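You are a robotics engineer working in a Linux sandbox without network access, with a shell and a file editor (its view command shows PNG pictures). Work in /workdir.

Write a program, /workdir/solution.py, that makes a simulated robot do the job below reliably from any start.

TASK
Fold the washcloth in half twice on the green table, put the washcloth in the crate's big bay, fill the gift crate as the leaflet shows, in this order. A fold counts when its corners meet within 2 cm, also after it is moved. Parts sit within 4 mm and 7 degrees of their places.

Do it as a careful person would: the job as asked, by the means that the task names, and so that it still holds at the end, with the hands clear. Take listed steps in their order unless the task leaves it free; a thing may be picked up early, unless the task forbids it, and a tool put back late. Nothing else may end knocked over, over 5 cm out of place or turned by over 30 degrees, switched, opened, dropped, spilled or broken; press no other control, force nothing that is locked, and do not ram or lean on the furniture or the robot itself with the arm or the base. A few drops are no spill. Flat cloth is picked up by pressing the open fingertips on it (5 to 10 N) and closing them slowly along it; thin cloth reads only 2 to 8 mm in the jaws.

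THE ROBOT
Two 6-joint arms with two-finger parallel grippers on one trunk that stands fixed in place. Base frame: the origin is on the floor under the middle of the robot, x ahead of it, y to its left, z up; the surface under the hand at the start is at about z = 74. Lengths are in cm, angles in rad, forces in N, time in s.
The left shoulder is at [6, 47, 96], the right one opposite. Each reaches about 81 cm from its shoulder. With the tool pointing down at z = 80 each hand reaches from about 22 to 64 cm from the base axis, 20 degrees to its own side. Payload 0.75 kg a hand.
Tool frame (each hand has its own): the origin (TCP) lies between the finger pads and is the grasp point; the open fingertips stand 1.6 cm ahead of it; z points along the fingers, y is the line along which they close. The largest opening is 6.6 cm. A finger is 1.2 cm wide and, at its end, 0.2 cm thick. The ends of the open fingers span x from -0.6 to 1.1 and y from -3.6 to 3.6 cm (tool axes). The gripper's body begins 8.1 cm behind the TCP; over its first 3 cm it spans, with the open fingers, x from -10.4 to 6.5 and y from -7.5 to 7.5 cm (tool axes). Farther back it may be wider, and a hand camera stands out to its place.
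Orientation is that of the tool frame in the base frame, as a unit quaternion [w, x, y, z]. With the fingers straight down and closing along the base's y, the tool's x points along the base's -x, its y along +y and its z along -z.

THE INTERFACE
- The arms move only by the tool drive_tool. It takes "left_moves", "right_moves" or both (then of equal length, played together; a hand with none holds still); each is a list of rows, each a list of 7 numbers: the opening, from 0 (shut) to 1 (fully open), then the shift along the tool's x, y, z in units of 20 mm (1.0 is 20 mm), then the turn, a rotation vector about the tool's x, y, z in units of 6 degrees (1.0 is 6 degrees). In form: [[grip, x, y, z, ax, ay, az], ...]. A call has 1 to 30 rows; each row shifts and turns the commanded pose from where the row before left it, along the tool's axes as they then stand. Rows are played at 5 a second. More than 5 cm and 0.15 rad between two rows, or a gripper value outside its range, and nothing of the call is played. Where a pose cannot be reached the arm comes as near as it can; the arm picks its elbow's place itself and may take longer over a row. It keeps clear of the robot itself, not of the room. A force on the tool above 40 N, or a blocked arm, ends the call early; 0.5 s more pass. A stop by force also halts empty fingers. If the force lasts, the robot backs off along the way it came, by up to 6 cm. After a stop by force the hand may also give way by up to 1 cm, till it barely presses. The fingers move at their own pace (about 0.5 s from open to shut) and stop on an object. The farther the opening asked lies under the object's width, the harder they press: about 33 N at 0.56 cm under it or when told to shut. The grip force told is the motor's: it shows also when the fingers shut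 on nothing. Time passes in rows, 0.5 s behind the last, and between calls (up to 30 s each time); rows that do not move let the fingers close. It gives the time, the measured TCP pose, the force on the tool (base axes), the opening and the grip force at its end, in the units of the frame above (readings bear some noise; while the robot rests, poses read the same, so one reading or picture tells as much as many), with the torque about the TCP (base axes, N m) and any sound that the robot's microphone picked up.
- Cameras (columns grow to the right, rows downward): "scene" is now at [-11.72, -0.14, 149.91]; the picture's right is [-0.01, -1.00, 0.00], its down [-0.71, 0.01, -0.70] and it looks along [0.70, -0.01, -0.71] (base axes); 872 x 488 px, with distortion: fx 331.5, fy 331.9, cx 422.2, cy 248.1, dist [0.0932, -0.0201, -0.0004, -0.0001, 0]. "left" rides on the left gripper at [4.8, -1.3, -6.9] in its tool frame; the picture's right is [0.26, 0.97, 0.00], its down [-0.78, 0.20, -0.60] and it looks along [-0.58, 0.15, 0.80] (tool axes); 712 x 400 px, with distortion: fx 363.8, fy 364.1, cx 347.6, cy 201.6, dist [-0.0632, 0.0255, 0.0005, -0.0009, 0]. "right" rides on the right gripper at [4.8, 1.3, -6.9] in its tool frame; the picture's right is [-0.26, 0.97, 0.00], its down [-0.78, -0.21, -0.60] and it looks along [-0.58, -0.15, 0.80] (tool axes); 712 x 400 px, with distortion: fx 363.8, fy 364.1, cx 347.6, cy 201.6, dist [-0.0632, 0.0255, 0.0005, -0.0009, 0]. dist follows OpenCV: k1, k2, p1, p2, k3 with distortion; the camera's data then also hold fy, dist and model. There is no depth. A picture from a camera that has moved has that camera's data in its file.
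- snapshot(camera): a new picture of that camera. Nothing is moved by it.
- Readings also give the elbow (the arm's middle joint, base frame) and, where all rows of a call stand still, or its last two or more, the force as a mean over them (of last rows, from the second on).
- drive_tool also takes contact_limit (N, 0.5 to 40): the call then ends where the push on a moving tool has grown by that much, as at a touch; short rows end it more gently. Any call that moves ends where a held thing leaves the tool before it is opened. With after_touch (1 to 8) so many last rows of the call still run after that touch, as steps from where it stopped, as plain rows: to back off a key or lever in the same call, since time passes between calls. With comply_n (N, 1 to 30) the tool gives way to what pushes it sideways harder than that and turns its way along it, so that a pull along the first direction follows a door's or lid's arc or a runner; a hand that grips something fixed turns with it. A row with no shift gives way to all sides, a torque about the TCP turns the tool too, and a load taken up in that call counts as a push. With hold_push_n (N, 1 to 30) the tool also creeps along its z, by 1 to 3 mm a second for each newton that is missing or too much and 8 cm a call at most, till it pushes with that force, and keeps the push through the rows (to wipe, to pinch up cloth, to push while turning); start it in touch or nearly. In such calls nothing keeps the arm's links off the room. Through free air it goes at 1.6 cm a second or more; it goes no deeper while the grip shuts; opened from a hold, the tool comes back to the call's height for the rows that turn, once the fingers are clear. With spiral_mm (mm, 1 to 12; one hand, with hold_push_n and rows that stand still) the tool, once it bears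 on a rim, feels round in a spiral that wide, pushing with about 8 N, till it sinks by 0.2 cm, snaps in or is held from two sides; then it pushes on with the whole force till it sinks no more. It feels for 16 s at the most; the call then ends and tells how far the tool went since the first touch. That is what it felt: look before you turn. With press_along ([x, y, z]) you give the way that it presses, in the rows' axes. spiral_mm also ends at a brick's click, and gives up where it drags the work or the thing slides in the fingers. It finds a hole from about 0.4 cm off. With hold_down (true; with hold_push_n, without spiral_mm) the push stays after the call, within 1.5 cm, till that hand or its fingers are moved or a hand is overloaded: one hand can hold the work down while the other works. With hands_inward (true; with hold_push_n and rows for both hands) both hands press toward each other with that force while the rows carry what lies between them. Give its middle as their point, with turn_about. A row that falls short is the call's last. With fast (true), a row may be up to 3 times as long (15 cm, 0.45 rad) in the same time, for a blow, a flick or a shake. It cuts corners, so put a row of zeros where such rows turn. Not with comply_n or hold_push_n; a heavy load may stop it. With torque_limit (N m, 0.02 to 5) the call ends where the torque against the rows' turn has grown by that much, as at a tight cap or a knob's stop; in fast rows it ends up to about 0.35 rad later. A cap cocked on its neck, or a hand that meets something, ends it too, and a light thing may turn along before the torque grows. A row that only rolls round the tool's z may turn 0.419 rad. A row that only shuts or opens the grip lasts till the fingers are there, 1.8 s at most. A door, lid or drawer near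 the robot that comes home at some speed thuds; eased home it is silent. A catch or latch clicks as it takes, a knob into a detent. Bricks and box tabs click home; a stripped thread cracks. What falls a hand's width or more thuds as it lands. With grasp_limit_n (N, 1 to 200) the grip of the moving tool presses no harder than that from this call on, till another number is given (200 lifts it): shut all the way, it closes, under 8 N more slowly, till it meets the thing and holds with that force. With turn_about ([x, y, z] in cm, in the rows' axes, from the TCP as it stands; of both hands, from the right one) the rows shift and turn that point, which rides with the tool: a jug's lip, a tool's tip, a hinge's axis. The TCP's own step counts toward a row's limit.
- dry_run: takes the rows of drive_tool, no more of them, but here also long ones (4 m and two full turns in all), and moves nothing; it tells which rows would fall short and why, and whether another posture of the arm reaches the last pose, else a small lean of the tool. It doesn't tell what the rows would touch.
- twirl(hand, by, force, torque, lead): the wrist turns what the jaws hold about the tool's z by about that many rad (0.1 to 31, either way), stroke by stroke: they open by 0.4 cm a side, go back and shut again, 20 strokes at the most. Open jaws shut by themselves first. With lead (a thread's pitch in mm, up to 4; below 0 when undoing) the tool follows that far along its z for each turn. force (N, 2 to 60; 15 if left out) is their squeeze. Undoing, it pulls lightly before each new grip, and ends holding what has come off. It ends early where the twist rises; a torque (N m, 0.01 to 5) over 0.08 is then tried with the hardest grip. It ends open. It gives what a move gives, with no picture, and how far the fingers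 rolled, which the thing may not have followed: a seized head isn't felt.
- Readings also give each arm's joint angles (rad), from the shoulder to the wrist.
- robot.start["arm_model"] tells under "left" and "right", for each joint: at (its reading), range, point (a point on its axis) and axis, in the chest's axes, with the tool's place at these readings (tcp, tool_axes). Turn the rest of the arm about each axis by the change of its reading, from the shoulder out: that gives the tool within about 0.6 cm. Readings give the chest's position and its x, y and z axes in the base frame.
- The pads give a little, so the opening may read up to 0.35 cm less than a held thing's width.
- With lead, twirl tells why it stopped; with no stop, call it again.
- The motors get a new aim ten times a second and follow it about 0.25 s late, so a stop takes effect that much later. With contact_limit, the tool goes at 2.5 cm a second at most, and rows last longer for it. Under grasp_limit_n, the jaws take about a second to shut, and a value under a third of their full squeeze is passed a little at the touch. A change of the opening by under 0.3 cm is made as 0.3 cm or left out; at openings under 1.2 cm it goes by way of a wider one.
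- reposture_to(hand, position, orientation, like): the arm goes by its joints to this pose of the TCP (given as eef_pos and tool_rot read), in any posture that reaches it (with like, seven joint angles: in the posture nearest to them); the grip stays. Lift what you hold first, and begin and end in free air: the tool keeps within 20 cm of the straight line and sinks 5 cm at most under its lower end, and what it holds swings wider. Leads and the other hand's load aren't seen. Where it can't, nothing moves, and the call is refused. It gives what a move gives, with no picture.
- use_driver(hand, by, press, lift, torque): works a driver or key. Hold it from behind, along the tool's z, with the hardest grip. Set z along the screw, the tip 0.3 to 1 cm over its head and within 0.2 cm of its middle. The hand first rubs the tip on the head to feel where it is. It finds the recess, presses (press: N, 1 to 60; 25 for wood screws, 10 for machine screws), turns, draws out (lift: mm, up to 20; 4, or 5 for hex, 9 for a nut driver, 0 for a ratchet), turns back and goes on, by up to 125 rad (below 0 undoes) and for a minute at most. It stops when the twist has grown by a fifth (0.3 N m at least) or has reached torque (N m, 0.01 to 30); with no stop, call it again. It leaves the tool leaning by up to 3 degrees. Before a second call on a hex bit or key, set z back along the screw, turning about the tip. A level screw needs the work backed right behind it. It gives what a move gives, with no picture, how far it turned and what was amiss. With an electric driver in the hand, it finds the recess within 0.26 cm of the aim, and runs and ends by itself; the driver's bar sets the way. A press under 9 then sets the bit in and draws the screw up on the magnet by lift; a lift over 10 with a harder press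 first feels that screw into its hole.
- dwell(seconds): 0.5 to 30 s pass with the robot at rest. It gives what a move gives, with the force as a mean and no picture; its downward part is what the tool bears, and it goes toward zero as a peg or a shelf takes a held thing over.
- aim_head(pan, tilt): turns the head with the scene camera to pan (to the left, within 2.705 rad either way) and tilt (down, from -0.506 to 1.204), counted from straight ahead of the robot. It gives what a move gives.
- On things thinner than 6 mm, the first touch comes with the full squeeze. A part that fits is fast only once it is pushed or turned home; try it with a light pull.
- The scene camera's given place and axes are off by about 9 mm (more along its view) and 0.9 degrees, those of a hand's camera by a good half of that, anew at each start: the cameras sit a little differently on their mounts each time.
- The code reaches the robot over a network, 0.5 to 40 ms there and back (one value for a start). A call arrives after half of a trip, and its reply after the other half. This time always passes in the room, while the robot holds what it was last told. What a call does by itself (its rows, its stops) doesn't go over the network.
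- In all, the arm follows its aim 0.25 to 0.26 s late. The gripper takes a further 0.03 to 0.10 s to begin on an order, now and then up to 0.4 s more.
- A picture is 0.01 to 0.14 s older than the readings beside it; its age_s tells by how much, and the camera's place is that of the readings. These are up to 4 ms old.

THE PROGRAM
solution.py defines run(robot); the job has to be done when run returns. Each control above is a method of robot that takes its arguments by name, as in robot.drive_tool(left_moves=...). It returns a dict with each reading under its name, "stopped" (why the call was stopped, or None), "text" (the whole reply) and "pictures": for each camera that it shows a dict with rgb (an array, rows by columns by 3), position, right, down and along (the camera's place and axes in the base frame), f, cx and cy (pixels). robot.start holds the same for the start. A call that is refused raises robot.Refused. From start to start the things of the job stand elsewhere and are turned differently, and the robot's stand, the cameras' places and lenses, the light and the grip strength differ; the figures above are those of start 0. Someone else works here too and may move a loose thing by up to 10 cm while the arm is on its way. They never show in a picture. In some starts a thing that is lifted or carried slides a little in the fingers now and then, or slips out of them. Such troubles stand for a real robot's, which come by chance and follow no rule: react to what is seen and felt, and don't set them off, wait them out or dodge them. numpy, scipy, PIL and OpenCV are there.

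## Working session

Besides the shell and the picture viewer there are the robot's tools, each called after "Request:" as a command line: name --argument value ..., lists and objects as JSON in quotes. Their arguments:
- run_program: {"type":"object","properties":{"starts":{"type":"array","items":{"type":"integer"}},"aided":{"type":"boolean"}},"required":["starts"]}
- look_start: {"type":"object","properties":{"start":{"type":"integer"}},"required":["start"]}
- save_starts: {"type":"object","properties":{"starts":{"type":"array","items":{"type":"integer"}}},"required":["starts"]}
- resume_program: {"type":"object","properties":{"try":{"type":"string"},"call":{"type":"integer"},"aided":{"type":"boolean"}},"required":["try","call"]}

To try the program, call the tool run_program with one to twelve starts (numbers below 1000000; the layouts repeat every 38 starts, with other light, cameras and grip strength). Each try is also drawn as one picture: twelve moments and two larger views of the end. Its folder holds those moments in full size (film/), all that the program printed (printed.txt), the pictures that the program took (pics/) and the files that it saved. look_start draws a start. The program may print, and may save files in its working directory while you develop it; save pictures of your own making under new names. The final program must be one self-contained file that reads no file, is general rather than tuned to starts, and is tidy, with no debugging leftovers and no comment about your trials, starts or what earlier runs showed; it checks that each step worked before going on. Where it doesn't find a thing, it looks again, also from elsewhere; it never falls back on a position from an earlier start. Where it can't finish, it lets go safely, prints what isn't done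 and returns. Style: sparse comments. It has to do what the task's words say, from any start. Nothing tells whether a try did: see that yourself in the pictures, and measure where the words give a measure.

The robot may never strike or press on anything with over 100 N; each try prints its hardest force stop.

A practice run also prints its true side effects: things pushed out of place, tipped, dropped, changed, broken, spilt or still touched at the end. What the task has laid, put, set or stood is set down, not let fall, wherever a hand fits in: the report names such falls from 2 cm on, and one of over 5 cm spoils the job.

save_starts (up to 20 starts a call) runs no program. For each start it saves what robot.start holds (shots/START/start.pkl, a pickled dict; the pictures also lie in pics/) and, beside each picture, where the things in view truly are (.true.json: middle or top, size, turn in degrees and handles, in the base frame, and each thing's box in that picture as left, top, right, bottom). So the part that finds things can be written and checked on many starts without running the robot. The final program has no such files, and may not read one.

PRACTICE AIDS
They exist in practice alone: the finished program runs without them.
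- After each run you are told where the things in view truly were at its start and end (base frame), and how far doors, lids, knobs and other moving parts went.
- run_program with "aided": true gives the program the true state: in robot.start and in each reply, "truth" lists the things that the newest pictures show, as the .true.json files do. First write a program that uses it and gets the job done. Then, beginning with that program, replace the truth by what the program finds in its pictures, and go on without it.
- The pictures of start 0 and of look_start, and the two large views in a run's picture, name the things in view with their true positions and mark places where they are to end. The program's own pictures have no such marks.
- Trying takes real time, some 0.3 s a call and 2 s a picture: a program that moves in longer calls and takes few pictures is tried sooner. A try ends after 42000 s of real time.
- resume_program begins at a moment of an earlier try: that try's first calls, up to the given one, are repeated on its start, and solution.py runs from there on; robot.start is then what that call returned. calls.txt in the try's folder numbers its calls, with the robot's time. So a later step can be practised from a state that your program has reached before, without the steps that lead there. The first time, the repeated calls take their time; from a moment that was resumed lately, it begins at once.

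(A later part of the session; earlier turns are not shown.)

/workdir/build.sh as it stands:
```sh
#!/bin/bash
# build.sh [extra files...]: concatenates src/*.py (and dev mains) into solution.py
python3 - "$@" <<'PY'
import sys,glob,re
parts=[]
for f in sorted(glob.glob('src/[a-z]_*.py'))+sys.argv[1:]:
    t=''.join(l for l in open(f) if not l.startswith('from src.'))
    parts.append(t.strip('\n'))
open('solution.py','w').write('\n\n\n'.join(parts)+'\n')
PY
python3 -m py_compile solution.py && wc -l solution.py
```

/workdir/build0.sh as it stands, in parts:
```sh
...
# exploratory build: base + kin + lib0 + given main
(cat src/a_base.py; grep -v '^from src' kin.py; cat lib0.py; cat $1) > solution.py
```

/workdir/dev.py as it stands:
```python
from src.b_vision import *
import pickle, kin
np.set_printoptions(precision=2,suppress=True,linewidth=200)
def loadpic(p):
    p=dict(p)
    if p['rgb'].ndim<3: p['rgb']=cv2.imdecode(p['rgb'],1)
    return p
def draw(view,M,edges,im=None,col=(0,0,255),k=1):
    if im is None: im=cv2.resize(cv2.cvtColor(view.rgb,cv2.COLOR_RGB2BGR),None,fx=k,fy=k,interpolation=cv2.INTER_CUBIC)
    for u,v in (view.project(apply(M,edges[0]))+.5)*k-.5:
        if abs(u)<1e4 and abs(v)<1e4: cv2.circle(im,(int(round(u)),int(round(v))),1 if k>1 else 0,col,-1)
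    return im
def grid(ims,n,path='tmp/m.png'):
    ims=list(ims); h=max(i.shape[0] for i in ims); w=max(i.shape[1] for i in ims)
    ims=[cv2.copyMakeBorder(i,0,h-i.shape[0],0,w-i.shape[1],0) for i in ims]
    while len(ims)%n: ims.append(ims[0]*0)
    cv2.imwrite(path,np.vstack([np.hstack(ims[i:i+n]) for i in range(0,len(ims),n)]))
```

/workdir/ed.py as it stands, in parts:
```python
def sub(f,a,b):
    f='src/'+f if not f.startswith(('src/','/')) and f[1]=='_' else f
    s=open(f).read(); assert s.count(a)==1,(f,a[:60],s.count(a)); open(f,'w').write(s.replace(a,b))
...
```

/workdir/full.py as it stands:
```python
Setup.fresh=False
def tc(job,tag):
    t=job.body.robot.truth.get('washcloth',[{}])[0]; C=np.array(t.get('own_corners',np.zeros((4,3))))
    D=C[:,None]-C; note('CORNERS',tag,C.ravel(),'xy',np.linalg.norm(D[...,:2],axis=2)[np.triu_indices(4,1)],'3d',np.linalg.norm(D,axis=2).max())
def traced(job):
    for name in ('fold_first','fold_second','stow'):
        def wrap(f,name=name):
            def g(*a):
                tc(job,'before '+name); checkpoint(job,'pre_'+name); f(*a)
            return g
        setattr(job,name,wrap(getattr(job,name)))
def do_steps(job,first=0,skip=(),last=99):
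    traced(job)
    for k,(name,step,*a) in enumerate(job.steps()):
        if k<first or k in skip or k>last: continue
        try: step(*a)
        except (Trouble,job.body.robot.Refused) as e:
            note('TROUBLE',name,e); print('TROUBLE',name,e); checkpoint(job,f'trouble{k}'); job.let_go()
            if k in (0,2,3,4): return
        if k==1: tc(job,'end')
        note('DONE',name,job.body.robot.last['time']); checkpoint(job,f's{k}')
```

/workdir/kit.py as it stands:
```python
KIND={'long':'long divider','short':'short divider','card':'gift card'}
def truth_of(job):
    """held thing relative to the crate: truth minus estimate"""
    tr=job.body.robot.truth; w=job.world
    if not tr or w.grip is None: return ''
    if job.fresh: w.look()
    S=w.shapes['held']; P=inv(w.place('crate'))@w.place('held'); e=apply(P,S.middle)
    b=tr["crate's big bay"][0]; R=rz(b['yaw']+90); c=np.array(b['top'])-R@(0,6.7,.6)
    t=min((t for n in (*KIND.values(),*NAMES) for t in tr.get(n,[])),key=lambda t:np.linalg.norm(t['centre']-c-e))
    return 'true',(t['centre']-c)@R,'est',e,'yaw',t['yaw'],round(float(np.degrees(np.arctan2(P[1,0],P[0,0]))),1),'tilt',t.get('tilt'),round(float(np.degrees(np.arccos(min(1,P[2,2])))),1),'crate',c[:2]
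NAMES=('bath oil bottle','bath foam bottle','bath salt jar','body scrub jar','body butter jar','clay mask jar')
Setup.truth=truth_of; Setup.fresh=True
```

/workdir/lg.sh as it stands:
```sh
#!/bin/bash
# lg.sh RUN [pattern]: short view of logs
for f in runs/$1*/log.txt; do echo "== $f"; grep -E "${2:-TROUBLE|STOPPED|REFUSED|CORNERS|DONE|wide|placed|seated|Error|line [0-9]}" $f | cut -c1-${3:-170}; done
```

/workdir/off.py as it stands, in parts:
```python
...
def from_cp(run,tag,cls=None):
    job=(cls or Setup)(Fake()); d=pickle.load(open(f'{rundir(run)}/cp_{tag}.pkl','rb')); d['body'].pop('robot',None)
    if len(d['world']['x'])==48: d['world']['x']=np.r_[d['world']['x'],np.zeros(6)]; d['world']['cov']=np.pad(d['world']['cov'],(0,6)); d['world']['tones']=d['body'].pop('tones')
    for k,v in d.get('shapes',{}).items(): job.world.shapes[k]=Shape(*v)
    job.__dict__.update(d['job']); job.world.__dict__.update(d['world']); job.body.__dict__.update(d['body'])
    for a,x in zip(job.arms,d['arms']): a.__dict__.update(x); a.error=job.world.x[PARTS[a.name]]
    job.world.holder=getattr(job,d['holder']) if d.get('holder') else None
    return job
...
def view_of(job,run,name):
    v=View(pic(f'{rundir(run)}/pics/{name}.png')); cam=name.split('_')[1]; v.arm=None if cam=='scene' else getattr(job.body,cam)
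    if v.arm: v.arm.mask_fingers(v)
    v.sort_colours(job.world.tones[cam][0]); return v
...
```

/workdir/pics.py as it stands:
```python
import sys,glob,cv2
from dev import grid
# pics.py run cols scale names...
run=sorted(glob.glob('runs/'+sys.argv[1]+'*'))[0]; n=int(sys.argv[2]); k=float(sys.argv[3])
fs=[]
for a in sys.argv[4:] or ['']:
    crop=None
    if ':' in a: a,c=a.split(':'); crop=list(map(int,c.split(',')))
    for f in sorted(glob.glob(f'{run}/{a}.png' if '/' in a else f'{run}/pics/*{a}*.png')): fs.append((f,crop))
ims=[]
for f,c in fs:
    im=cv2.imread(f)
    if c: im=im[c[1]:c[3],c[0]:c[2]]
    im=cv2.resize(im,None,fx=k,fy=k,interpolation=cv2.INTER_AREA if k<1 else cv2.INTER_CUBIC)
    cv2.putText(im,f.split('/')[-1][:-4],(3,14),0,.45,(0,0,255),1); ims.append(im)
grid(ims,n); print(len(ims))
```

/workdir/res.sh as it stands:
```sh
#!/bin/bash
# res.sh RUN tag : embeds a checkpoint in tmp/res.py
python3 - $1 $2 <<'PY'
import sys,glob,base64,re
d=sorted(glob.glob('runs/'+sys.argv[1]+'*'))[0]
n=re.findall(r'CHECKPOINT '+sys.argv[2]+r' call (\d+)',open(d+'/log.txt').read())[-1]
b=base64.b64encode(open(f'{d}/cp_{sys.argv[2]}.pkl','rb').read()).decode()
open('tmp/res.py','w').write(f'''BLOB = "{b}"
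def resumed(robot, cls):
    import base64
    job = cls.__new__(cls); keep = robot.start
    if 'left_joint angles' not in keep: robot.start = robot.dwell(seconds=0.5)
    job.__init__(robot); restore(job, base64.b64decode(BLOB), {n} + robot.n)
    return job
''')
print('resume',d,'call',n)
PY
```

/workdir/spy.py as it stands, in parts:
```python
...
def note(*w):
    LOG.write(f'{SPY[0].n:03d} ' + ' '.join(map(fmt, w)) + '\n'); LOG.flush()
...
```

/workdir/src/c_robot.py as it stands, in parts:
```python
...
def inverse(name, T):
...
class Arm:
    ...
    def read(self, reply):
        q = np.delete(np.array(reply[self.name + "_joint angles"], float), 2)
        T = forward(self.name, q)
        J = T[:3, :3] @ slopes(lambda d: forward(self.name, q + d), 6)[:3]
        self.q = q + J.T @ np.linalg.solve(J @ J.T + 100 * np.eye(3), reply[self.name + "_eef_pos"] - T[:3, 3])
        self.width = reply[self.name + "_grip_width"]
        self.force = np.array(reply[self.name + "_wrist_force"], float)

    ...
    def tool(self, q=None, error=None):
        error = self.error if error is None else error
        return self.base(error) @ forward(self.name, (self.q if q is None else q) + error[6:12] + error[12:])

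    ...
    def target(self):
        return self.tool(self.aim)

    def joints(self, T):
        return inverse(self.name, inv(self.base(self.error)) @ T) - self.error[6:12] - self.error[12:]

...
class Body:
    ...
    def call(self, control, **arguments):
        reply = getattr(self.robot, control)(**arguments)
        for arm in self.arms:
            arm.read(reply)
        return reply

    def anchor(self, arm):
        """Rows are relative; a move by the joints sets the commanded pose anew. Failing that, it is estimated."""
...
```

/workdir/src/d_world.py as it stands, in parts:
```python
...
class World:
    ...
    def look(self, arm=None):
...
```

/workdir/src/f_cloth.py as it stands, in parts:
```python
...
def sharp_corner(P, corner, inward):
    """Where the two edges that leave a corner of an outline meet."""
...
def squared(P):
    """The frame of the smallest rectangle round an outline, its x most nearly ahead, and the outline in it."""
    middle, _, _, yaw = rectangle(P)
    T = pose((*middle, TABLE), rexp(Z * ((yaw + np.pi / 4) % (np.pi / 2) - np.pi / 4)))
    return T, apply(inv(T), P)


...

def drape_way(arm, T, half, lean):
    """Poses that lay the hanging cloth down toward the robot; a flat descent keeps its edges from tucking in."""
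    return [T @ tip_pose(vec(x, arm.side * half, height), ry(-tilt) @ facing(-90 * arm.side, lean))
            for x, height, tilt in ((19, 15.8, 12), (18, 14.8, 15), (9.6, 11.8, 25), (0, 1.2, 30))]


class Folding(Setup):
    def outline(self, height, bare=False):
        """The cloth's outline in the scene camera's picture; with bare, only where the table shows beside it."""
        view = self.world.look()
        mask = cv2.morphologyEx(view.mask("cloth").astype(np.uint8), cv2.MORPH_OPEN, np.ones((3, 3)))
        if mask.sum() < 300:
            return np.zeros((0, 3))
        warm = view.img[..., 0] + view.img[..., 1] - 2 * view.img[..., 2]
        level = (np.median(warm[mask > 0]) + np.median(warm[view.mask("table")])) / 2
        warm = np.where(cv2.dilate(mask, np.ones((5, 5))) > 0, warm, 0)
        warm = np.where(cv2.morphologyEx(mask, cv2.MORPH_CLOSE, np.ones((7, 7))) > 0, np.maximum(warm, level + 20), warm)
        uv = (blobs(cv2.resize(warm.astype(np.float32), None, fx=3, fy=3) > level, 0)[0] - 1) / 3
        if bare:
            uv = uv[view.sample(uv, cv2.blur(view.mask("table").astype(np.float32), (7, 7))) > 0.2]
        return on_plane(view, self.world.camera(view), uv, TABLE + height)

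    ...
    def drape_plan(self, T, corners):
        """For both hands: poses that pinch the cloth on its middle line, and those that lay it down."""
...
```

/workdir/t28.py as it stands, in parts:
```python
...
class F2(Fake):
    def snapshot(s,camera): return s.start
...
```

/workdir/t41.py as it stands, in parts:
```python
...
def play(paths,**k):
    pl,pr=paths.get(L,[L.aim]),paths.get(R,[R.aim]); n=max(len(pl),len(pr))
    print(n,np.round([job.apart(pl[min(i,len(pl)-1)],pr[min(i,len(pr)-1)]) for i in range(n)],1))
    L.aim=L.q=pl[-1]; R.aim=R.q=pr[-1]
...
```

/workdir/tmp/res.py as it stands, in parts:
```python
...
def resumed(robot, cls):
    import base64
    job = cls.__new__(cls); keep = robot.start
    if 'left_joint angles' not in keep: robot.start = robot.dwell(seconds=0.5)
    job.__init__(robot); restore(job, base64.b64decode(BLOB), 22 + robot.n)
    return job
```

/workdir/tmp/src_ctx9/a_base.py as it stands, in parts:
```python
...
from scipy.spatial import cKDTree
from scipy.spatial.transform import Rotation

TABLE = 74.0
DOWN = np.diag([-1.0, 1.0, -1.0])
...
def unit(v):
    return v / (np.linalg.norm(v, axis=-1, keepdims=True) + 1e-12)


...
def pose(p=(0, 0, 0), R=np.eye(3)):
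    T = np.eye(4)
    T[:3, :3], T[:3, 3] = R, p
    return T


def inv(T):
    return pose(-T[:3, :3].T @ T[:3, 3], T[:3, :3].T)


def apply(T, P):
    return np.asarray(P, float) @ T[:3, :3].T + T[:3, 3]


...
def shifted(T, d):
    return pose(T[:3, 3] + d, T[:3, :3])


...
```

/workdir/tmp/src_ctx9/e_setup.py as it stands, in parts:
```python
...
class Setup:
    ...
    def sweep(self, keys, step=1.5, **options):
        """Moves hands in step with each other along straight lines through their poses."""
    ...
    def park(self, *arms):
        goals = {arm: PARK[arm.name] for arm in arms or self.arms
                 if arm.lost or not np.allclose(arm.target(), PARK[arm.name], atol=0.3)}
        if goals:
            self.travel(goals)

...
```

Request:
resume_program --try "runs/053_start90" --call 35 --aided true

```text
start 90: the program ran to its end; ended at 61 s after 4 calls; force stops 0; side effects: face cloth is still touched; picture: runs/055_start90/film.png
truly, at the start (base frame, cm): washcloth middle [40.6, 7.0, 74.4], its own corners [[26.1, 22.0, 74.3], [25.3, -7.4, 74.3], [54.6, -7.9, 74.4], [55.9, 21.0, 74.3]], 100% lying open; green table top [65.5, -3.0, 74.0], turned -90.0 degrees; crate's big bay top [38.3, -23.3, 74.6], turned -90.0 degrees; long divider middle [38.8, 35.3, 76.5], turned -59.0 degrees; short divider middle [33.3, 35.7, 76.5], turned -59.0 degrees; short divider middle [29.4, 33.4, 76.5], turned -59.0 degrees; gift card middle [36.8, 25.7, 77.2], turned -59.0 degrees; bath oil bottle middle [58.4, -38.6, 78.9], turned 176.0 degrees; bath foam bottle middle [59.2, -47.2, 78.9], turned 171.0 degrees; bath salt jar middle [64.5, -13.5, 77.7], turned -125.0 degrees; body scrub jar middle [62.3, -23.5, 77.7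], turned 150.0 degrees; body butter jar middle [53.4, -20.9, 77.2], turned -75.0 degrees; clay mask jar middle [71.8, -46.3, 77.2], turned -25.0 degrees; divider rack middle [35.0, 33.0, 74.7], turned -59.0 degrees; lane divider middle [61.0, -80.5, 76.9], turned -90.0 degrees; lane divider middle [61.0, -85.5, 76.9], turned -90.0 degrees
truly, at the end (base frame, cm): washcloth middle [52.9, 7.0, 82.9], its own corners [[51.0, 20.4, 76.0], [54.3, -8.7, 77.5], [54.4, -6.2, 74.8], [51.6, 22.8, 76.3]], 9% lying open; green table top [65.5, -3.0, 74.0], turned -90.0 degrees; crate's big bay top [38.3, -23.3, 74.6], turned -90.0 degrees; long divider middle [38.8, 35.3, 76.5], turned -59.0 degrees; short divider middle [33.3, 35.7, 76.5], turned -59.0 degrees; short divider middle [29.4, 33.4, 76.5], turned -59.0 degrees; gift card middle [36.8, 25.7, 77.2], turned -59.0 degrees; bath oil bottle middle [58.4, -38.6, 78.9], turned 176.0 degrees; bath foam bottle middle [59.2, -47.2, 78.9], turned 171.0 degrees; bath salt jar middle [64.5, -13.5, 77.7], turned -125.0 degrees; body scrub jar middle [62.3, -23.5, 77.7], turned 150.0 degrees; body butter jar middle [53.4, -20.9, 77.2], turned -75.0 degrees; clay mask jar middle [71.8, -46.3, 77.2], turned -25.0 degrees; divider rack middle [35.0, 33.0, 74.7], turned -59.0 degrees; gift leaflet middle [82.0, -3.3, 87.3], turned -87.0 degrees; gift crate middle [38.0, -30.0, 76.6], turned -90.0 degrees
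[[[52.1, 20.5, 76.0], [54.1, -8.7, 77.5], [55.2, -6.2, 74.8], [52.7, 23.0, 76.4]]]
[51.34, 18.08, 91.26] [53.08, -3.72, 91.02] 0.36 0.36
```

Request:
resume_program --try "runs/053_start90" --call 36 --aided true

```text
start 90: the program ran to its end; ended at 65 s after 4 calls; force stops 0; side effects: face cloth is still touched; picture: runs/056_start90/film.png
truly, at the start (base frame, cm): washcloth middle [40.6, 7.0, 74.4], its own corners [[26.1, 22.0, 74.3], [25.3, -7.4, 74.3], [54.6, -7.9, 74.4], [55.9, 21.0, 74.3]], 100% lying open; green table top [65.5, -3.0, 74.0], turned -90.0 degrees; crate's big bay top [38.3, -23.3, 74.6], turned -90.0 degrees; long divider middle [38.8, 35.3, 76.5], turned -59.0 degrees; short divider middle [33.3, 35.7, 76.5], turned -59.0 degrees; short divider middle [29.4, 33.4, 76.5], turned -59.0 degrees; gift card middle [36.8, 25.7, 77.2], turned -59.0 degrees; bath oil bottle middle [58.4, -38.6, 78.9], turned 176.0 degrees; bath foam bottle middle [59.2, -47.2, 78.9], turned 171.0 degrees; bath salt jar middle [64.5, -13.5, 77.7], turned -125.0 degrees; body scrub jar middle [62.3, -23.5, 77.7], turned 150.0 degrees; body butter jar middle [53.4, -20.9, 77.2], turned -75.0 degrees; clay mask jar middle [71.8, -46.3, 77.2], turned -25.0 degrees; divider rack middle [35.0, 33.0, 74.7], turned -59.0 degrees; lane divider middle [61.0, -80.5, 76.9], turned -90.0 degrees; lane divider middle [61.0, -85.5, 76.9], turned -90.0 degrees
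truly, at the end (base frame, cm): washcloth middle [40.3, 5.8, 74.6], its own corners [[45.0, 20.0, 74.3], [46.4, -9.7, 74.4], [50.1, -6.8, 74.4], [45.4, 22.4, 74.4]], 54% lying open; green table top [65.5, -3.0, 74.0], turned -90.0 degrees; long divider middle [38.8, 35.3, 76.5], turned -59.0 degrees; short divider middle [33.3, 35.7, 76.5], turned -59.0 degrees; short divider middle [29.4, 33.4, 76.5], turned -59.0 degrees; gift card middle [36.8, 25.7, 77.2], turned -59.0 degrees; bath oil bottle middle [58.4, -38.6, 78.9], turned 176.0 degrees; bath foam bottle middle [59.2, -47.2, 78.9], turned 171.0 degrees; bath salt jar middle [64.5, -13.5, 77.7], turned -125.0 degrees; body scrub jar middle [62.3, -23.5, 77.7], turned 150.0 degrees; body butter jar middle [53.4, -20.9, 77.2], turned -75.0 degrees; clay mask jar middle [71.8, -46.3, 77.2], turned -25.0 degrees; divider rack middle [35.0, 33.0, 74.7], turned -59.0 degrees; gift crate middle [38.0, -30.0, 76.6], turned -90.0 degrees
[[[45.0, 20.0, 74.3], [46.4, -9.7, 74.4], [50.1, -6.8, 74.4], [45.4, 22.4, 74.4]]]
[32.08, 16.18, 76.47] [33.45, -5.1, 76.61] 0.36 0.36
```

```bash
cd /workdir && ls runs/055_start90/pics; python3 - <<'E'
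import cv2,glob,numpy as np
f=sorted(glob.glob('runs/055_start90/pics/*.png'))
s=[x for x in f if 'scene' in x][-1]; l=[x for x in f if 'left' in x][-1]; r=[x for x in f if 'right' in x][-1]
a=cv2.resize(cv2.imread(s)[130:330,260:520],None,fx=3,fy=3,interpolation=cv2.INTER_CUBIC)
b=np.vstack([cv2.resize(cv2.imread(x),(534,300)) for x in (l,r)])
cv2.imwrite('tmp/m.png',np.hstack([a,b]))
E
```

```text
047_scene.json
047_scene.png
048_left.json
048_left.png
049_right.json
049_right.png
```

View /workdir/tmp/m.png

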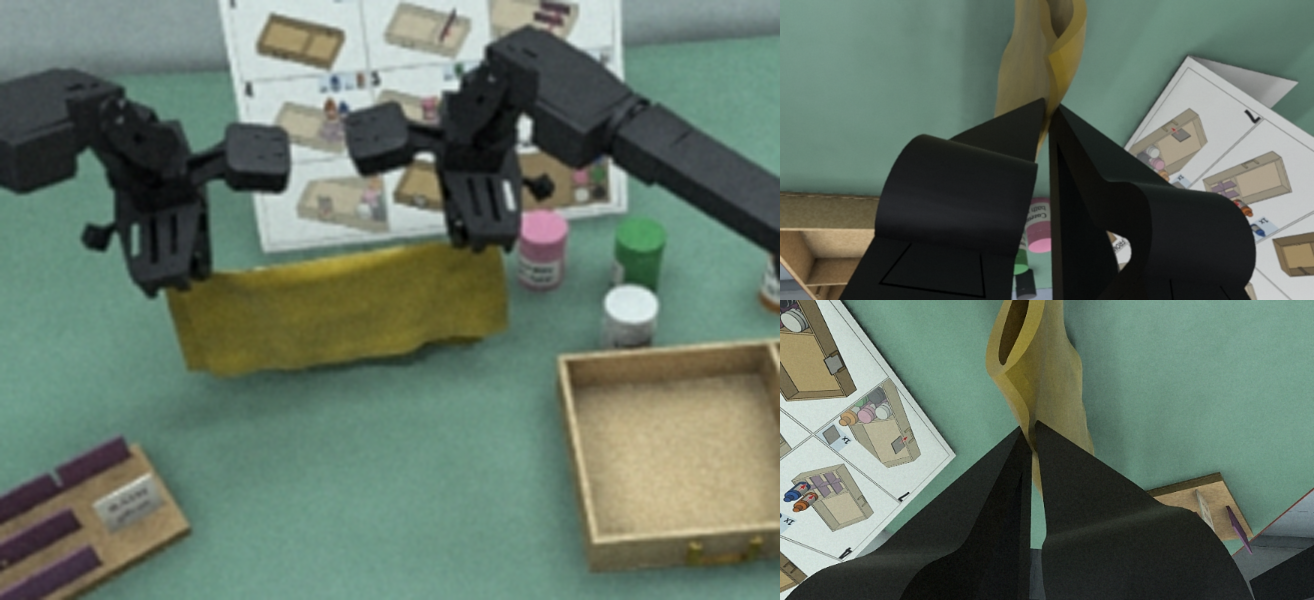

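Request:
resume_program --try "runs/053_start90" --call 31 --aided true

```text
start 90: the program ran to its end; ended at 55 s after 4 calls; force stops 0; side effects: face cloth is still touched; picture: runs/057_start90/film.png
truly, at the start (base frame, cm): washcloth middle [40.6, 7.0, 74.4], its own corners [[26.1, 22.0, 74.3], [25.3, -7.4, 74.3], [54.6, -7.9, 74.4], [55.9, 21.0, 74.3]], 100% lying open; green table top [65.5, -3.0, 74.0], turned -90.0 degrees; crate's big bay top [38.3, -23.3, 74.6], turned -90.0 degrees; long divider middle [38.8, 35.3, 76.5], turned -59.0 degrees; short divider middle [33.3, 35.7, 76.5], turned -59.0 degrees; short divider middle [29.4, 33.4, 76.5], turned -59.0 degrees; gift card middle [36.8, 25.7, 77.2], turned -59.0 degrees; bath oil bottle middle [58.4, -38.6, 78.9], turned 176.0 degrees; bath foam bottle middle [59.2, -47.2, 78.9], turned 171.0 degrees; bath salt jar middle [64.5, -13.5, 77.7], turned -125.0 degrees; body scrub jar middle [62.3, -23.5, 77.7], turned 150.0 degrees; body butter jar middle [53.4, -20.9, 77.2], turned -75.0 degrees; clay mask jar middle [71.8, -46.3, 77.2], turned -25.0 degrees; divider rack middle [35.0, 33.0, 74.7], turned -59.0 degrees; lane divider middle [61.0, -80.5, 76.9], turned -90.0 degrees; lane divider middle [61.0, -85.5, 76.9], turned -90.0 degrees
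truly, at the end (base frame, cm): washcloth middle [41.2, 6.8, 74.4], its own corners [[29.0, 21.3, 74.3], [28.6, -8.1, 74.3], [53.0, -7.8, 74.4], [54.1, 21.8, 74.3]], 85% lying open; green table top [65.5, -3.0, 74.0], turned -90.0 degrees; crate's big bay top [38.3, -23.3, 74.6], turned -90.0 degrees; long divider middle [38.8, 35.3, 76.5], turned -59.0 degrees; short divider middle [33.3, 35.7, 76.5], turned -59.0 degrees; short divider middle [29.4, 33.4, 76.5], turned -59.0 degrees; gift card middle [36.8, 25.7, 77.2], turned -59.0 degrees; bath oil bottle middle [58.4, -38.6, 78.9], turned 176.0 degrees; bath foam bottle middle [59.2, -47.2, 78.9], turned 171.0 degrees; bath salt jar middle [64.5, -13.5, 77.7], turned -125.0 degrees; body scrub jar middle [62.3, -23.5, 77.7], turned 150.0 degrees; body butter jar middle [53.4, -20.9, 77.2], turned -75.0 degrees; clay mask jar middle [71.8, -46.3, 77.2], turned -25.0 degrees; divider rack middle [35.0, 33.0, 74.7], turned -59.0 degrees; gift crate middle [38.0, -30.0, 76.6], turned -90.0 degrees; gift leaflet middle [82.0, -3.3, 87.3], turned -87.0 degrees
[[[29.0, 21.3, 74.3], [28.6, -8.1, 74.3], [53.0, -7.8, 74.4], [54.1, 21.8, 74.3]]]
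[41.78, 16.89, 75.98] [40.16, -3.47, 75.79] 0.4 0.4
```

```bash
cd /workdir
cat > m31.py <<'E'
def tips(job,tag):
    out=[]
    for a in job.arms:
        out+=[a.name,apply(a.tool(),1.6*Z),'miss',(a.tool()-a.target())[:3,3],'w',a.width,'F',a.force]
    note('TIPS',tag,*out,'dist',np.linalg.norm(apply(job.left.tool(),1.6*Z)-apply(job.right.tool(),1.6*Z)))
def cs(job,tag,hands=True):
    job.world.look()
    C=np.array(job.body.robot.truth['washcloth'][0]['own_corners'])
    note('CS',tag,C.ravel().round(1))
    if hands:
        for a in job.arms: job.body.robot.snapshot(camera=a.name)
@guarded
def run(robot):
    job=resumed(robot,Job); body=job.body
    body.call('dwell',seconds=0.5)
    for a in job.arms: a.opening=0; a.aim=a.q
    tips(job,'start'); cs(job,'start')
    for a in job.arms: body.anchor(a)
    P={a:a.tool() for a in job.arms}; d=unit((P[job.left]-P[job.right])[:3,3]*(1,1,0))
    for h,spread in ((0,-0.7),(6,-0.7),(13.5,-0.7),(13.5,0),(13.5,0.8),(13.5,1.6)):
        job.sweep({a:[shifted(P[a],h*Z+a.side*spread/2*d)] for a in job.arms},2.0); tips(job,(h,spread)); cs(job,(h,spread),h>10)
E
./res.sh 053_start90 pre_fold_first; ./build.sh spy.py tmp/res.py kit.py full.py m31.py
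```

```text
resume runs/053_start90 call 22
2111 solution.py
```

Request:
resume_program --try "runs/053_start90" --call 34 --aided true

```text
start 90: the program ran to its end; ended at 66 s after 26 calls; force stops 0; side effects: face cloth is still touched; picture: runs/058_start90/film.png
truly, at the start (base frame, cm): washcloth middle [40.6, 7.0, 74.4], its own corners [[26.1, 22.0, 74.3], [25.3, -7.4, 74.3], [54.6, -7.9, 74.4], [55.9, 21.0, 74.3]], 100% lying open; green table top [65.5, -3.0, 74.0], turned -90.0 degrees; crate's big bay top [38.3, -23.3, 74.6], turned -90.0 degrees; long divider middle [38.8, 35.3, 76.5], turned -59.0 degrees; short divider middle [33.3, 35.7, 76.5], turned -59.0 degrees; short divider middle [29.4, 33.4, 76.5], turned -59.0 degrees; gift card middle [36.8, 25.7, 77.2], turned -59.0 degrees; bath oil bottle middle [58.4, -38.6, 78.9], turned 176.0 degrees; bath foam bottle middle [59.2, -47.2, 78.9], turned 171.0 degrees; bath salt jar middle [64.5, -13.5, 77.7], turned -125.0 degrees; body scrub jar middle [62.3, -23.5, 77.7], turned 150.0 degrees; body butter jar middle [53.4, -20.9, 77.2], turned -75.0 degrees; clay mask jar middle [71.8, -46.3, 77.2], turned -25.0 degrees; divider rack middle [35.0, 33.0, 74.7], turned -59.0 degrees; lane divider middle [61.0, -80.5, 76.9], turned -90.0 degrees; lane divider middle [61.0, -85.5, 76.9], turned -90.0 degrees
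truly, at the end (base frame, cm): washcloth middle [40.7, 6.3, 83.4], its own corners [[40.6, 19.4, 76.0], [39.4, -9.5, 78.5], [40.4, -7.2, 75.6], [41.4, 22.0, 76.2]], 8% lying open; green table top [65.5, -3.0, 74.0], turned -90.0 degrees; crate's big bay top [38.3, -23.3, 74.6], turned -90.0 degrees; long divider middle [38.8, 35.3, 76.5], turned -59.0 degrees; short divider middle [33.3, 35.7, 76.5], turned -59.0 degrees; short divider middle [29.4, 33.4, 76.5], turned -59.0 degrees; gift card middle [36.8, 25.7, 77.2], turned -59.0 degrees; bath oil bottle middle [58.4, -38.6, 78.9], turned 176.0 degrees; bath foam bottle middle [59.2, -47.2, 78.9], turned 171.0 degrees; bath salt jar middle [64.5, -13.5, 77.7], turned -125.0 degrees; body scrub jar middle [62.3, -23.5, 77.7], turned 150.0 degrees; body butter jar middle [53.4, -20.9, 77.2], turned -75.0 degrees; divider rack middle [35.0, 33.0, 74.7], turned -59.0 degrees; gift crate middle [38.0, -30.0, 76.6], turned -90.0 degrees; gift leaflet middle [82.0, -3.3, 87.3], turned -87.0 degrees
```

```bash
cd /workdir; ./lg.sh 058 . 260; ls runs/058*/pics/*.png | xargs -n1 basename | tr '\n' ' '
```

```text
== runs/058_start90/log.txt
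023 TIPS start left [40.99 16.86 76.65] miss [0. 0. 0.] w 0.40 F [ 0.4  0.5 -1.5] right [40.07 -3.7  76.95] miss [0. 0. 0.] w 0.36 F [-0.1  0.5 -3.2] dist 20.58
024 CS start [28.2 20.8 74.3 29.  -8.7 74.3 53.8 -7.3 74.4 53.6 22.2 74.3]
029 TIPS (0 -0.70) left [40.98 16.76 76.68] miss [0.08 0.18 0.12] w 0.40 F [-2.8  2.   0.3] right [40.24 -3.29 77.08] miss [0.08 0.02 0.11] w 0.36 F [-4.2 -4.7  0.5] dist 20.07
030 CS (0 -0.70) [28.2 20.8 74.3 29.5 -8.8 74.3 53.8 -7.3 74.4 53.5 22.2 74.3]
031 TIPS (6 -0.70) left [40.96 16.68 82.38] miss [ 0.07  0.09 -0.18] w 0.40 F [ 0.5 -1.1 -3.2] right [40.06 -3.29 82.74] miss [-0.09  0.02 -0.23] w 0.36 F [-0.4  0.5 -2.7] dist 19.99
032 CS (6 -0.70) [32.1 20.6 74.3 34.1 -9.1 74.3 50.6 -7.4 74.3 50.3 22.1 74.3]
033 TIPS (13.50 -0.70) left [41.02 16.5  89.74] miss [ 0.13 -0.08 -0.32] w 0.36 F [ 2.5 -0.6 -2. ] right [39.84 -3.44 90.26] miss [-0.31 -0.13 -0.21] w 0.36 F [ 0.7  1.3 -2.3] dist 19.98
034 CS (13.50 -0.70) [40.9 19.8 75.9 37.3 -8.7 78.5 38.6 -6.8 75.6 42.6 21.9 76.3]
037 TIPS (13.50 0) left [41.03 16.75 89.93] miss [ 0.11 -0.18 -0.13] w 0.40 F [ 2.7 -2.1 -0.7] right [40.18 -3.68 90.52] miss [ 0.03 -0.02  0.05] w 0.36 F [ 6.   6.4 -0.3] dist 20.45
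038 CS (13.50 0) [41.6 19.7 76.1 39.4 -9.2 78.7 41.  -7.4 75.7 42.7 21.9 76.4]
041 TIPS (13.50 0.80) left [41.11 17.15 89.92] miss [ 0.18 -0.19 -0.14] w 0.36 F [ 4.5 -3.3 -0.7] right [40.12 -4.04 90.44] miss [-0.01  0.01 -0.03] w 0.36 F [ 4.5  5.9 -0.5] dist 21.22
042 CS (13.50 0.80) [40.5 19.6 76.1 38.8 -9.3 78.5 40.  -7.2 75.6 41.4 22.  76.3]
045 TIPS (13.50 1.60) left [41.   17.52 89.9 ] miss [ 0.06 -0.22 -0.16] w 0.36 F [ 4.3 -3.8 -0.7] right [40.02 -4.34 90.53] miss [-0.09  0.11  0.06] w 0.36 F [ 5.7  6.4 -0.3] dist 21.89
046 CS (13.50 1.60) [40.3 19.4 76.  39.6 -9.6 78.5 40.4 -7.2 75.6 41.3 22.  76.2]
048_scene.png 049_left.png 050_right.png 054_scene.png 056_scene.png 058_scene.png 059_left.png 060_right.png 062_scene.png 063_left.png 064_right.png 066_scene.png 067_left.png 068_right.png 070_scene.png 071_left.png 072_right.png 
```

```bash
cd /workdir && ls runs/054*/pics/*scene.png | xargs -n1 basename | tr '\n' ' '; python3 - <<'E'
import cv2,glob,numpy as np
from dev import grid
f=sorted(glob.glob('runs/054_start90/pics/*scene.png'))
fs=['runs/058_start90/pics/048_scene.png','runs/058_start90/pics/056_scene.png',f[4],f[6]]
ims=[]
for x in fs:
    a=cv2.resize(cv2.imread(x)[200:350,290:480],None,fx=3,fy=3,interpolation=cv2.INTER_CUBIC); cv2.putText(a,x[5:8]+' '+x[-13:-10],(3,14),0,.5,(0,0,255)); ims.append(a)
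grid(ims,2)
E
```

```text
028_scene.png 029_scene.png 030_scene.png 040_scene.png 042_scene.png 046_scene.png 049_scene.png 055_scene.png 062_scene.png 065_scene.png 071_scene.png 079_scene.png 081_scene.png 085_scene.png 088_scene.png 094_scene.png 101_scene.png 103_scene.png 108_scene.png 
```

View /workdir/tmp/m.png

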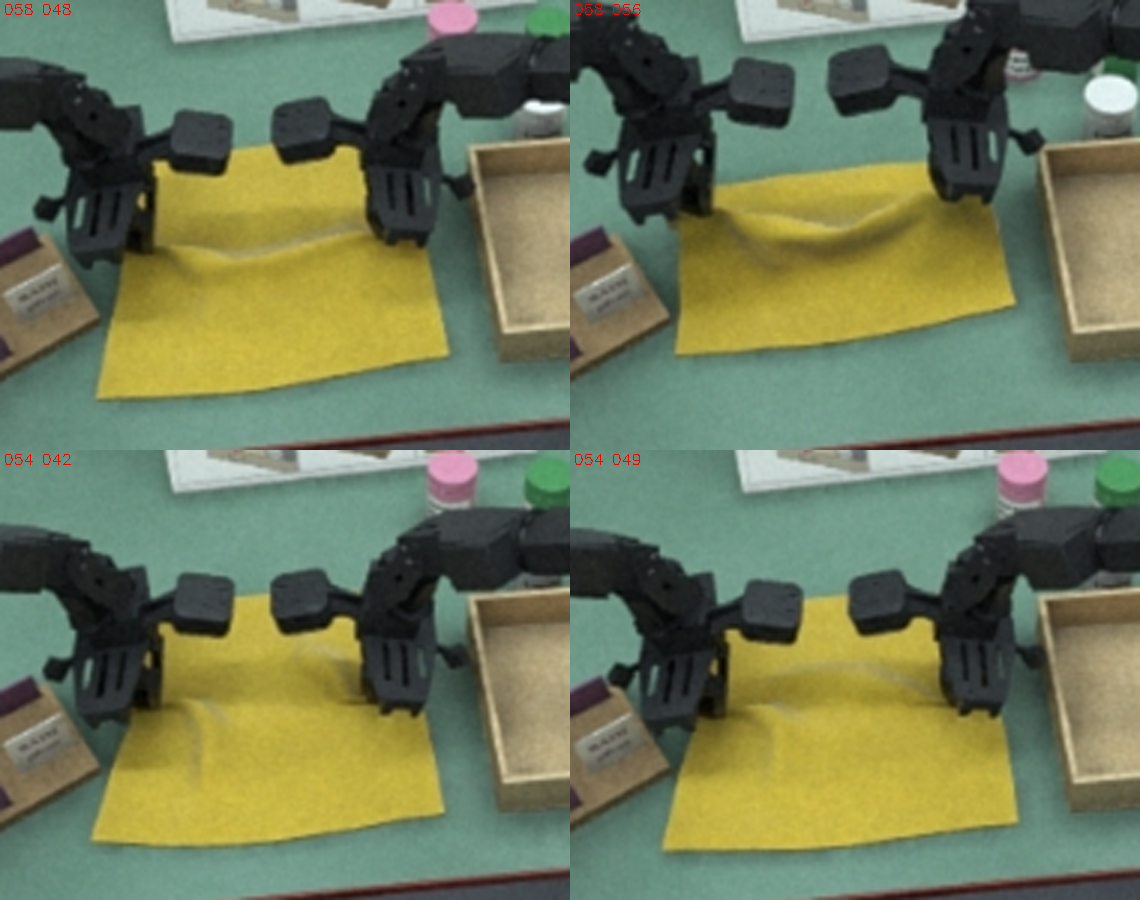

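```bash
cd /workdir && cat ed.py && python3 - <<'E'
from ed import *
f='src/f_cloth.py'
sub(f,'''def drape_way(arm''','''def off_middle(Q, tips):
    """How far the line midway between an outline's near and far edge lies beyond each fingertip."""
    rows = [(y, Q[np.abs(Q[:, 1] - y) < 0.5, 0]) for y in np.arange(-11.0, 12)]
    middles = [(y, (np.median(x[x < -4]) + np.median(x[x > 4])) / 2) for y, x in rows if (x < -4).any() and (x > 4).any()]
    if len(middles) < 6:
        return np.zeros(len(tips))
    slope, offset = theilslopes(*np.array(middles).T[::-1], method="joint")[:2]
    return offset + slope * tips[:, 1] - tips[:, 0]


def drape_way(arm''')
sub('src/a_base.py','from scipy.spatial.transform import Rotation\n','from scipy.spatial.transform import Rotation\nfrom scipy.stats import theilslopes\n')
E
cat > t46.py <<'E'
from off import *
import scipy; print(scipy.__version__)
job=from_cp('053_start90','pre_fold_first',Job)
v=view_of(job,'053_start90','027_scene'); job.world.look=lambda: v
T,Q=squared(job.outline(0.3))
for run,n,tips in (('058','048',[(40.99,16.86,76),(40.07,-3.7,76)]),('058','056',[(40.96,16.68,82),(40.06,-3.29,82)]),('054','046',[(41.02,17.28,76),(40.14,-3.81,77)]),('054','085',[(40.82,17.42,76),(40.08,-4.23,77)])):
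    v=view_of(job,run,n+'_scene'); Q=apply(inv(T),job.outline(0.3,bare=True))
    print(run,n,off_middle(Q,apply(inv(T),tips)),np.unique(Q[Q[:,0]>4,1].round()))
E
python3 t46.py
```

```text
def sub(f,a,b):
    f='src/'+f if not f.startswith(('src/','/')) and f[1]=='_' else f
    s=open(f).read(); assert s.count(a)==1,(f,a[:60],s.count(a)); open(f,'w').write(s.replace(a,b))
def between(f,a,z,b):
    f='src/'+f if f[1]=='_' else f
    s=open(f).read(); i=s.index(a); j=s.index(z,i) if z else len(s); open(f,'w').write(s[:i]+b+s[j:])
1.16.1
058 048 [0. 0.] [0. 1. 2. 3.]
058 056 [0.38 2.07] [-15. -14.  -9.  -8.  -7.  -6.  -5.  -4.  -3.  -2.  -1.   0.   1.   2.   3.   4.   5.   6.   7.   8.   9.  10.  11.  12.  15.]
054 046 [0. 0.] [-0.  1.  2.  3.  4.]
054 085 [0. 0.] [0. 1. 2. 3. 4.]
```

```bash
cd /workdir && python3 pics.py 058_start90 2 0.8 049_left 050_right
```

```text
2
```

View /workdir/tmp/m.png

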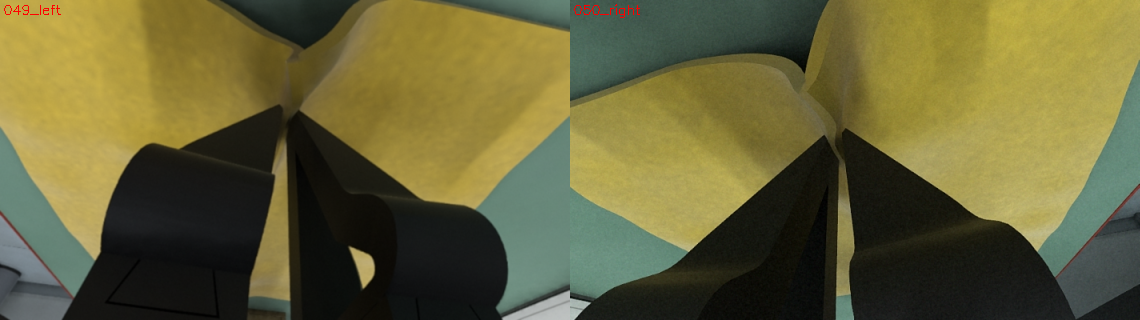

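```bash
cd /workdir && python3 - <<'E'
from ed import *
f='src/f_cloth.py'
sub(f,'''    def outline(self, height, bare=False):
        """The cloth's outline in the scene camera's picture; with bare, only where the table shows beside it."""
        view = self.world.look()
''','''    def outline(self, height, bare=False, arm=None):
        """The cloth's outline, seen from the head or a hand; with bare, only where the table shows beside it."""
        view = self.world.look(arm)
''')
E
grep -n "def camera" -A6 src/d_world.py; sed -n 1,110p src/b_vision.py
cat > t46.py <<'E'
from off import *
import matplotlib; matplotlib.use('Agg'); import matplotlib.pyplot as plt
job=from_cp('053_start90','pre_fold_first',Job)
v=view_of(job,'053_start90','027_scene'); job.world.look=lambda a=None: v
T,Q=squared(job.outline(0.3))
tips=np.array([(40.99,16.86,76.65),(40.07,-3.7,76.95)]); S=[]
for a,n,p in zip(job.arms,('049_left','050_right'),tips):
    j=json.load(open(f'runs/058_start90/pics/{n}.json')); a.width=0.4
    C=pose(j['position'],np.c_[j['right'],j['down'],j['along']])
    along,right=unit(vec(-0.577,0.153*a.side,0.802)),unit(vec(0.256*a.side,0.967,0)); down=unit(np.cross(along,right))
    N=pose((4.76,-1.26*a.side,-6.9),np.c_[np.cross(down,along),down,along])
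    a.q=inverse(a.name,C@inv(N)); print(apply(a.tool(),1.6*Z),p)
    v=view_of(job,'058_start90',n); Q=apply(inv(T),job.outline(0.3,bare=True)); S.append(Q); plt.plot(Q[:,1],Q[:,0],'.',ms=1)
    print(n,off_middle(Q,apply(inv(T),tips)))
print(off_middle(np.vstack(S),apply(inv(T),tips)))
v=view_of(job,'058_start90','048_scene'); Q=apply(inv(T),job.outline(0.3,bare=True)); plt.plot(Q[:,1],Q[:,0],'k.',ms=1)
plt.xlim(25,-25); plt.ylim(-20,20); plt.grid(); plt.savefig('tmp/m.png',dpi=90)
E
python3 t46.py
```

```text
155:    def camera(self, view, x=None):
156-        x = self.x if x is None else x
157-        if view.arm:
158-            return view.arm.tool(error=x[PARTS[view.arm.name]]) @ view.arm.mount
159-        return view.told @ twist(x[PARTS["scene"]])
160-
161-    def reset(self, name, value, doubt):
from src.a_base import *


# Pictures and edge fitting

PAINT = {
    "table": ((112, 156, 135),) * 2,
    "wood": ((208, 180, 135), (128, 96, 58)),
    "rack": ((165, 132, 95), (100, 76, 50)),
    "purple": ((118, 76, 116), (68, 38, 64)),
    "card": ((225, 222, 212), (165, 160, 150)),
    "brass": ((190, 150, 45), (105, 80, 22)),
    "cloth": ((222, 196, 62), (170, 145, 40)),
    "orange": ((235, 140, 55), (170, 90, 25)),
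    "blue": ((75, 120, 200), (35, 70, 140)),
    "pink": ((232, 150, 190), (165, 95, 125)),
    "green": ((80, 165, 95), (42, 105, 55)),
    "white": ((232, 236, 238), (165, 170, 168)),
    "black": ((62, 66, 72), (28, 31, 33)),
    "finger": ((30, 32, 32),) * 2,
}


# Log red/green, log blue/green, and the range of log brightness, all against the table's colour
TONES = (("table", 0, 0, -0.9, 0.4), ("cloth", 0.41, -0.87, -1.2, 0.5), ("cloth", 0.36, -0.6, -0.8, 0.5),
         ("wood", 0.46, -0.23, -1.0, 0.5), ("orange", 0.78, -0.75, -0.9, 0.3), ("orange", 0.66, -0.34, 0, 0.4),
         ("blue", -0.3, 0.57, -0.9, 0.1), ("pink", 0.65, 0.28, -0.35, 0.6), ("purple", 0.62, 0.33, -1.6, -0.45),
         ("green", -0.31, -0.35, -1.0, 0.1), ("white", 0.24, 0.1, -0.05, 0.9), ("black", 0.2, 0.15, -2.5, -0.6))


def tones(img):
    log = np.log(img + 2)
    return np.stack([log[..., 0] - log[..., 1], log[..., 2] - log[..., 1], log.mean(-1)], -1)


class View:
    """One picture with its lens; points are in the camera's own frame."""

    def __init__(self, picture):
        self.rgb = np.ascontiguousarray(picture["rgb"][..., :3])
        self.h, self.w = self.rgb.shape[:2]
        self.f = vec(picture["f"], picture.get("fy", picture["f"]))
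        self.c = vec(picture["cx"], picture["cy"]) - 0.5
        self.dist = np.array(picture.get("dist", np.zeros(5)), float)
        U, _, V = np.linalg.svd(np.array([picture["right"], picture["down"], picture["along"]], float).T)
        self.told = pose(picture["position"], U @ V)
        self.img = self.rgb.astype(np.float32)
        self.free = np.ones((self.h, self.w), bool)
        self.label = self.arm = None

    def cover(self, P):
        """Leaves out what lies behind a convex body."""
        uv = self.project(P[np.hypot(P[:, 0], P[:, 1]) < 1.7 * P[:, 2]])
        if len(uv) > 2:
            mask, hull = np.zeros((self.h, self.w), np.uint8), cv2.convexHull(uv.round().astype(np.int32))
            cv2.fillConvexPoly(mask, hull, 1)
            self.free &= cv2.polylines(mask, [hull], True, 1, 6) == 0

    def table_tone(self):
        """The table's colour, from the part of it within reach, and how much of that shows."""
        P = np.stack(np.meshgrid(np.arange(28, 85.0), np.arange(-55, 45.0), [TABLE]), -1).reshape(-1, 3)
        C = apply(inv(self.told), P)
        uv = self.project(C)
        tone = tones(self.sample(uv[self.sees(uv) & (C[:, 2] > 2)], cv2.blur(self.img, (3, 3))))
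        middle = vec(-0.3, -0.14, 4.8)
        for width in (0.17, 0.1, 0.06):
            m = (np.abs(tone - middle) < (width, width, 0.7)).all(1)
            middle = np.median(tone[m], 0) if m.any() else middle
        return middle, m.sum()

    def sort_colours(self, table):
        tone = tones(cv2.GaussianBlur(self.img, (0, 0), 0.8)) - table.astype(np.float32)
        gap = np.array([np.hypot(np.hypot(tone[..., 0] - a, tone[..., 1] - b),
                                 0.5 * (tone[..., 2] - np.clip(tone[..., 2], low, high)))
                        for _, a, b, low, high in TONES])
        self.label = np.where((gap.min(0) < 0.25) & self.free, gap.argmin(0), -1)

    def shows(self, camera, P, *paints):
        """For points in the base frame: 1 where the picture has one of the paints."""
        C = apply(inv(camera), P)
        uv = self.project(C)
        return self.sample(uv, self.mask(*paints).astype(np.float32)) * (self.sees(uv, 0) & (C[..., 2] > 1))

    def mask(self, *paints):
        return np.isin(self.label, [i for i, tone in enumerate(TONES) if tone[0] in paints])

    def project(self, P):
        P = np.asarray(P, float)
        n = P[..., :2] / np.maximum(P[..., 2:], 1e-3)
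        r2 = np.minimum((n * n).sum(-1), 3.0)
        k1, k2, p1, p2, k3 = self.dist
        x, y = np.clip(n[..., 0], -2, 2), np.clip(n[..., 1], -2, 2)
        skew = np.stack([2 * p1 * x * y + p2 * (r2 + 2 * x * x), p1 * (r2 + 2 * y * y) + 2 * p2 * x * y], -1)
        return (n * (1 + r2 * (k1 + r2 * (k2 + r2 * k3)))[..., None] + skew) * self.f + self.c

    def rays(self, uv):
        uv = np.asarray(uv, float)
        d = np.concatenate([(uv - self.c) / self.f, np.ones(uv.shape[:-1] + (1,))], -1)
        for _ in range(8):
            d[..., :2] += 0.9 * (uv - self.project(d)) / self.f
        return unit(d)

    def sees(self, uv, margin=3):
        u, v = uv[..., 0], uv[..., 1]
        inside = (u > margin) & (v > margin) & (u < self.w - 1 - margin) & (v < self.h - 1 - margin)
        return inside & self.free[np.clip(v, 0, self.h - 1).astype(int), np.clip(u, 0, self.w - 1).astype(int)]

    def sample(self, uv, img=None):
        img = self.img if img is None else img
        flat = np.asarray(uv, np.float32).reshape(-1, 2)Traceback (most recent call last):
  File "/workdir/t46.py", line 2, in <module>
    import matplotlib; matplotlib.use('Agg'); import matplotlib.pyplot as plt
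    ^^^^^^^^^^^^^^^^^
ModuleNotFoundError: No module named 'matplotlib'
```

```bash
cd /workdir && cat >> dev.py <<'E'
def scatter(sets,lim=25,k=10,out='tmp/m.png'):
    """top view, x up, y left"""
    import numpy as np,cv2
    ims=[]
    for group in sets:
        im=np.full((2*lim*k,2*lim*k,3),255,np.uint8)
        for g in range(-lim,lim+1,5): c=(200,200,200) if g else (120,120,120); im[min((g+lim)*k,2*lim*k-1)]=c; im[:,min((g+lim)*k,2*lim*k-1)]=c
        for Q,c in zip(group,((0,0,255),(255,0,0),(0,0,0),(0,160,0))):
            for p in Q: cv2.circle(im,(int((lim-p[1])*k),int((lim-p[0])*k)),1,c,-1)
        ims.append(im)
    cv2.imwrite(out,np.hstack(ims))
E
sed -i "s/^import matplotlib.*/from dev import scatter/; s/; plt.plot(Q\[:,1\],Q\[:,0\],'.',ms=1)//; s/; plt.plot(Q\[:,1\],Q\[:,0\],'k.',ms=1)/; scatter([S+[Q]])/; /^plt/d" t46.py; python3 t46.py
```

```text
[40.99 16.52 76.43] [40.99 16.86 76.65]
049_left [0. 0.]
[40.03 -3.69 77.08] [40.07 -3.7  76.95]
050_right [0. 0.]
[0. 0.]
```

View /workdir/tmp/m.png

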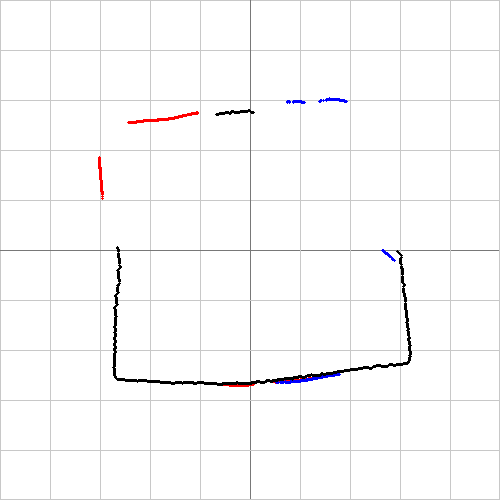

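```bash
cd /workdir && python3 - <<'E'
from ed import *
f='src/f_cloth.py'
sub(f,'''    def outline(self, height, bare=False, arm=None):
        """The cloth's outline, seen from the head or a hand; with bare, only where the table shows beside it."""
        view = self.world.look(arm)
''','''    def outline(self, height, bare=False):
        """The cloth's outline in the scene camera's picture; with bare, only where the table shows beside it."""
        view = self.world.look()
''')
E
cat > t47.py <<'E'
from off import *
import base64
job=from_cp('053_start90','pre_fold_first',Job)
v=view_of(job,'053_start90','027_scene'); job.world.look=lambda a=None: v
T,Q=squared(job.outline(0.3)); Q=Q[:,:2]
corners = np.array([sharp_corner(Q, Q[np.argmax(Q @ d)], -unit(vec(*d))) for d in ((-1, 1), (-1, -1), (1, -1), (1, 1))])
plan=job.drape_plan(T,corners)
open('tmp/plan.py','w').write('PLAN="%s"\n'%base64.b64encode(pickle.dumps((T,[plan[a] for a in job.arms]))).decode())
E
python3 t47.py
python3 - <<'E'
s=open('m31.py').read()
s=s[:s.index('@guarded')]+'''@guarded
def run(robot):
    import base64
    job=resumed(robot,Job); body=job.body
    T,plan=pickle.loads(base64.b64decode(PLAN)); plan=dict(zip(job.arms,plan))
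    body.call('dwell',seconds=0.5)
    for a in job.arms: a.opening=0; a.aim=a.q
    for a in job.arms: body.anchor(a)
    for h in (7,8.3):
        job.sweep({a:[shifted(plan[a][0][-1],h*Z)] for a in plan},2.0); cs(job,h,False)
        Q=apply(inv(T),job.outline(0.3,bare=True))
        note('OFF',off_middle(Q,apply(inv(T),[apply(a.tool(),1.6*Z) for a in plan])),np.unique(Q[Q[:,0]>4,1].round()))
    job.sweep({a:[shifted(plan[a][0][-1],4*Z)] for a in plan},1.0); cs(job,'half',False)
    job.sweep({a:plan[a][0][-1:] for a in plan},0.8); cs(job,'down',False)
    body.play({a:[a.joints(U) for U in plan[a][0][::-1]] for a in plan},{a:np.linspace(0.6,OPEN,11) for a in plan},hold_push_n=4); cs(job,'open',False)
    job.sweep({a:[shifted(plan[a][0][0],5*Z)] for a in plan},1.2); cs(job,'up',False)
    for a in job.arms: body.anchor(a)
    job.park(); cs(job,'parked',False)
'''
open('m32.py','w').write(s)
E
./build.sh spy.py tmp/res.py tmp/plan.py kit.py full.py m32.py
```

```text
2133 solution.py
```

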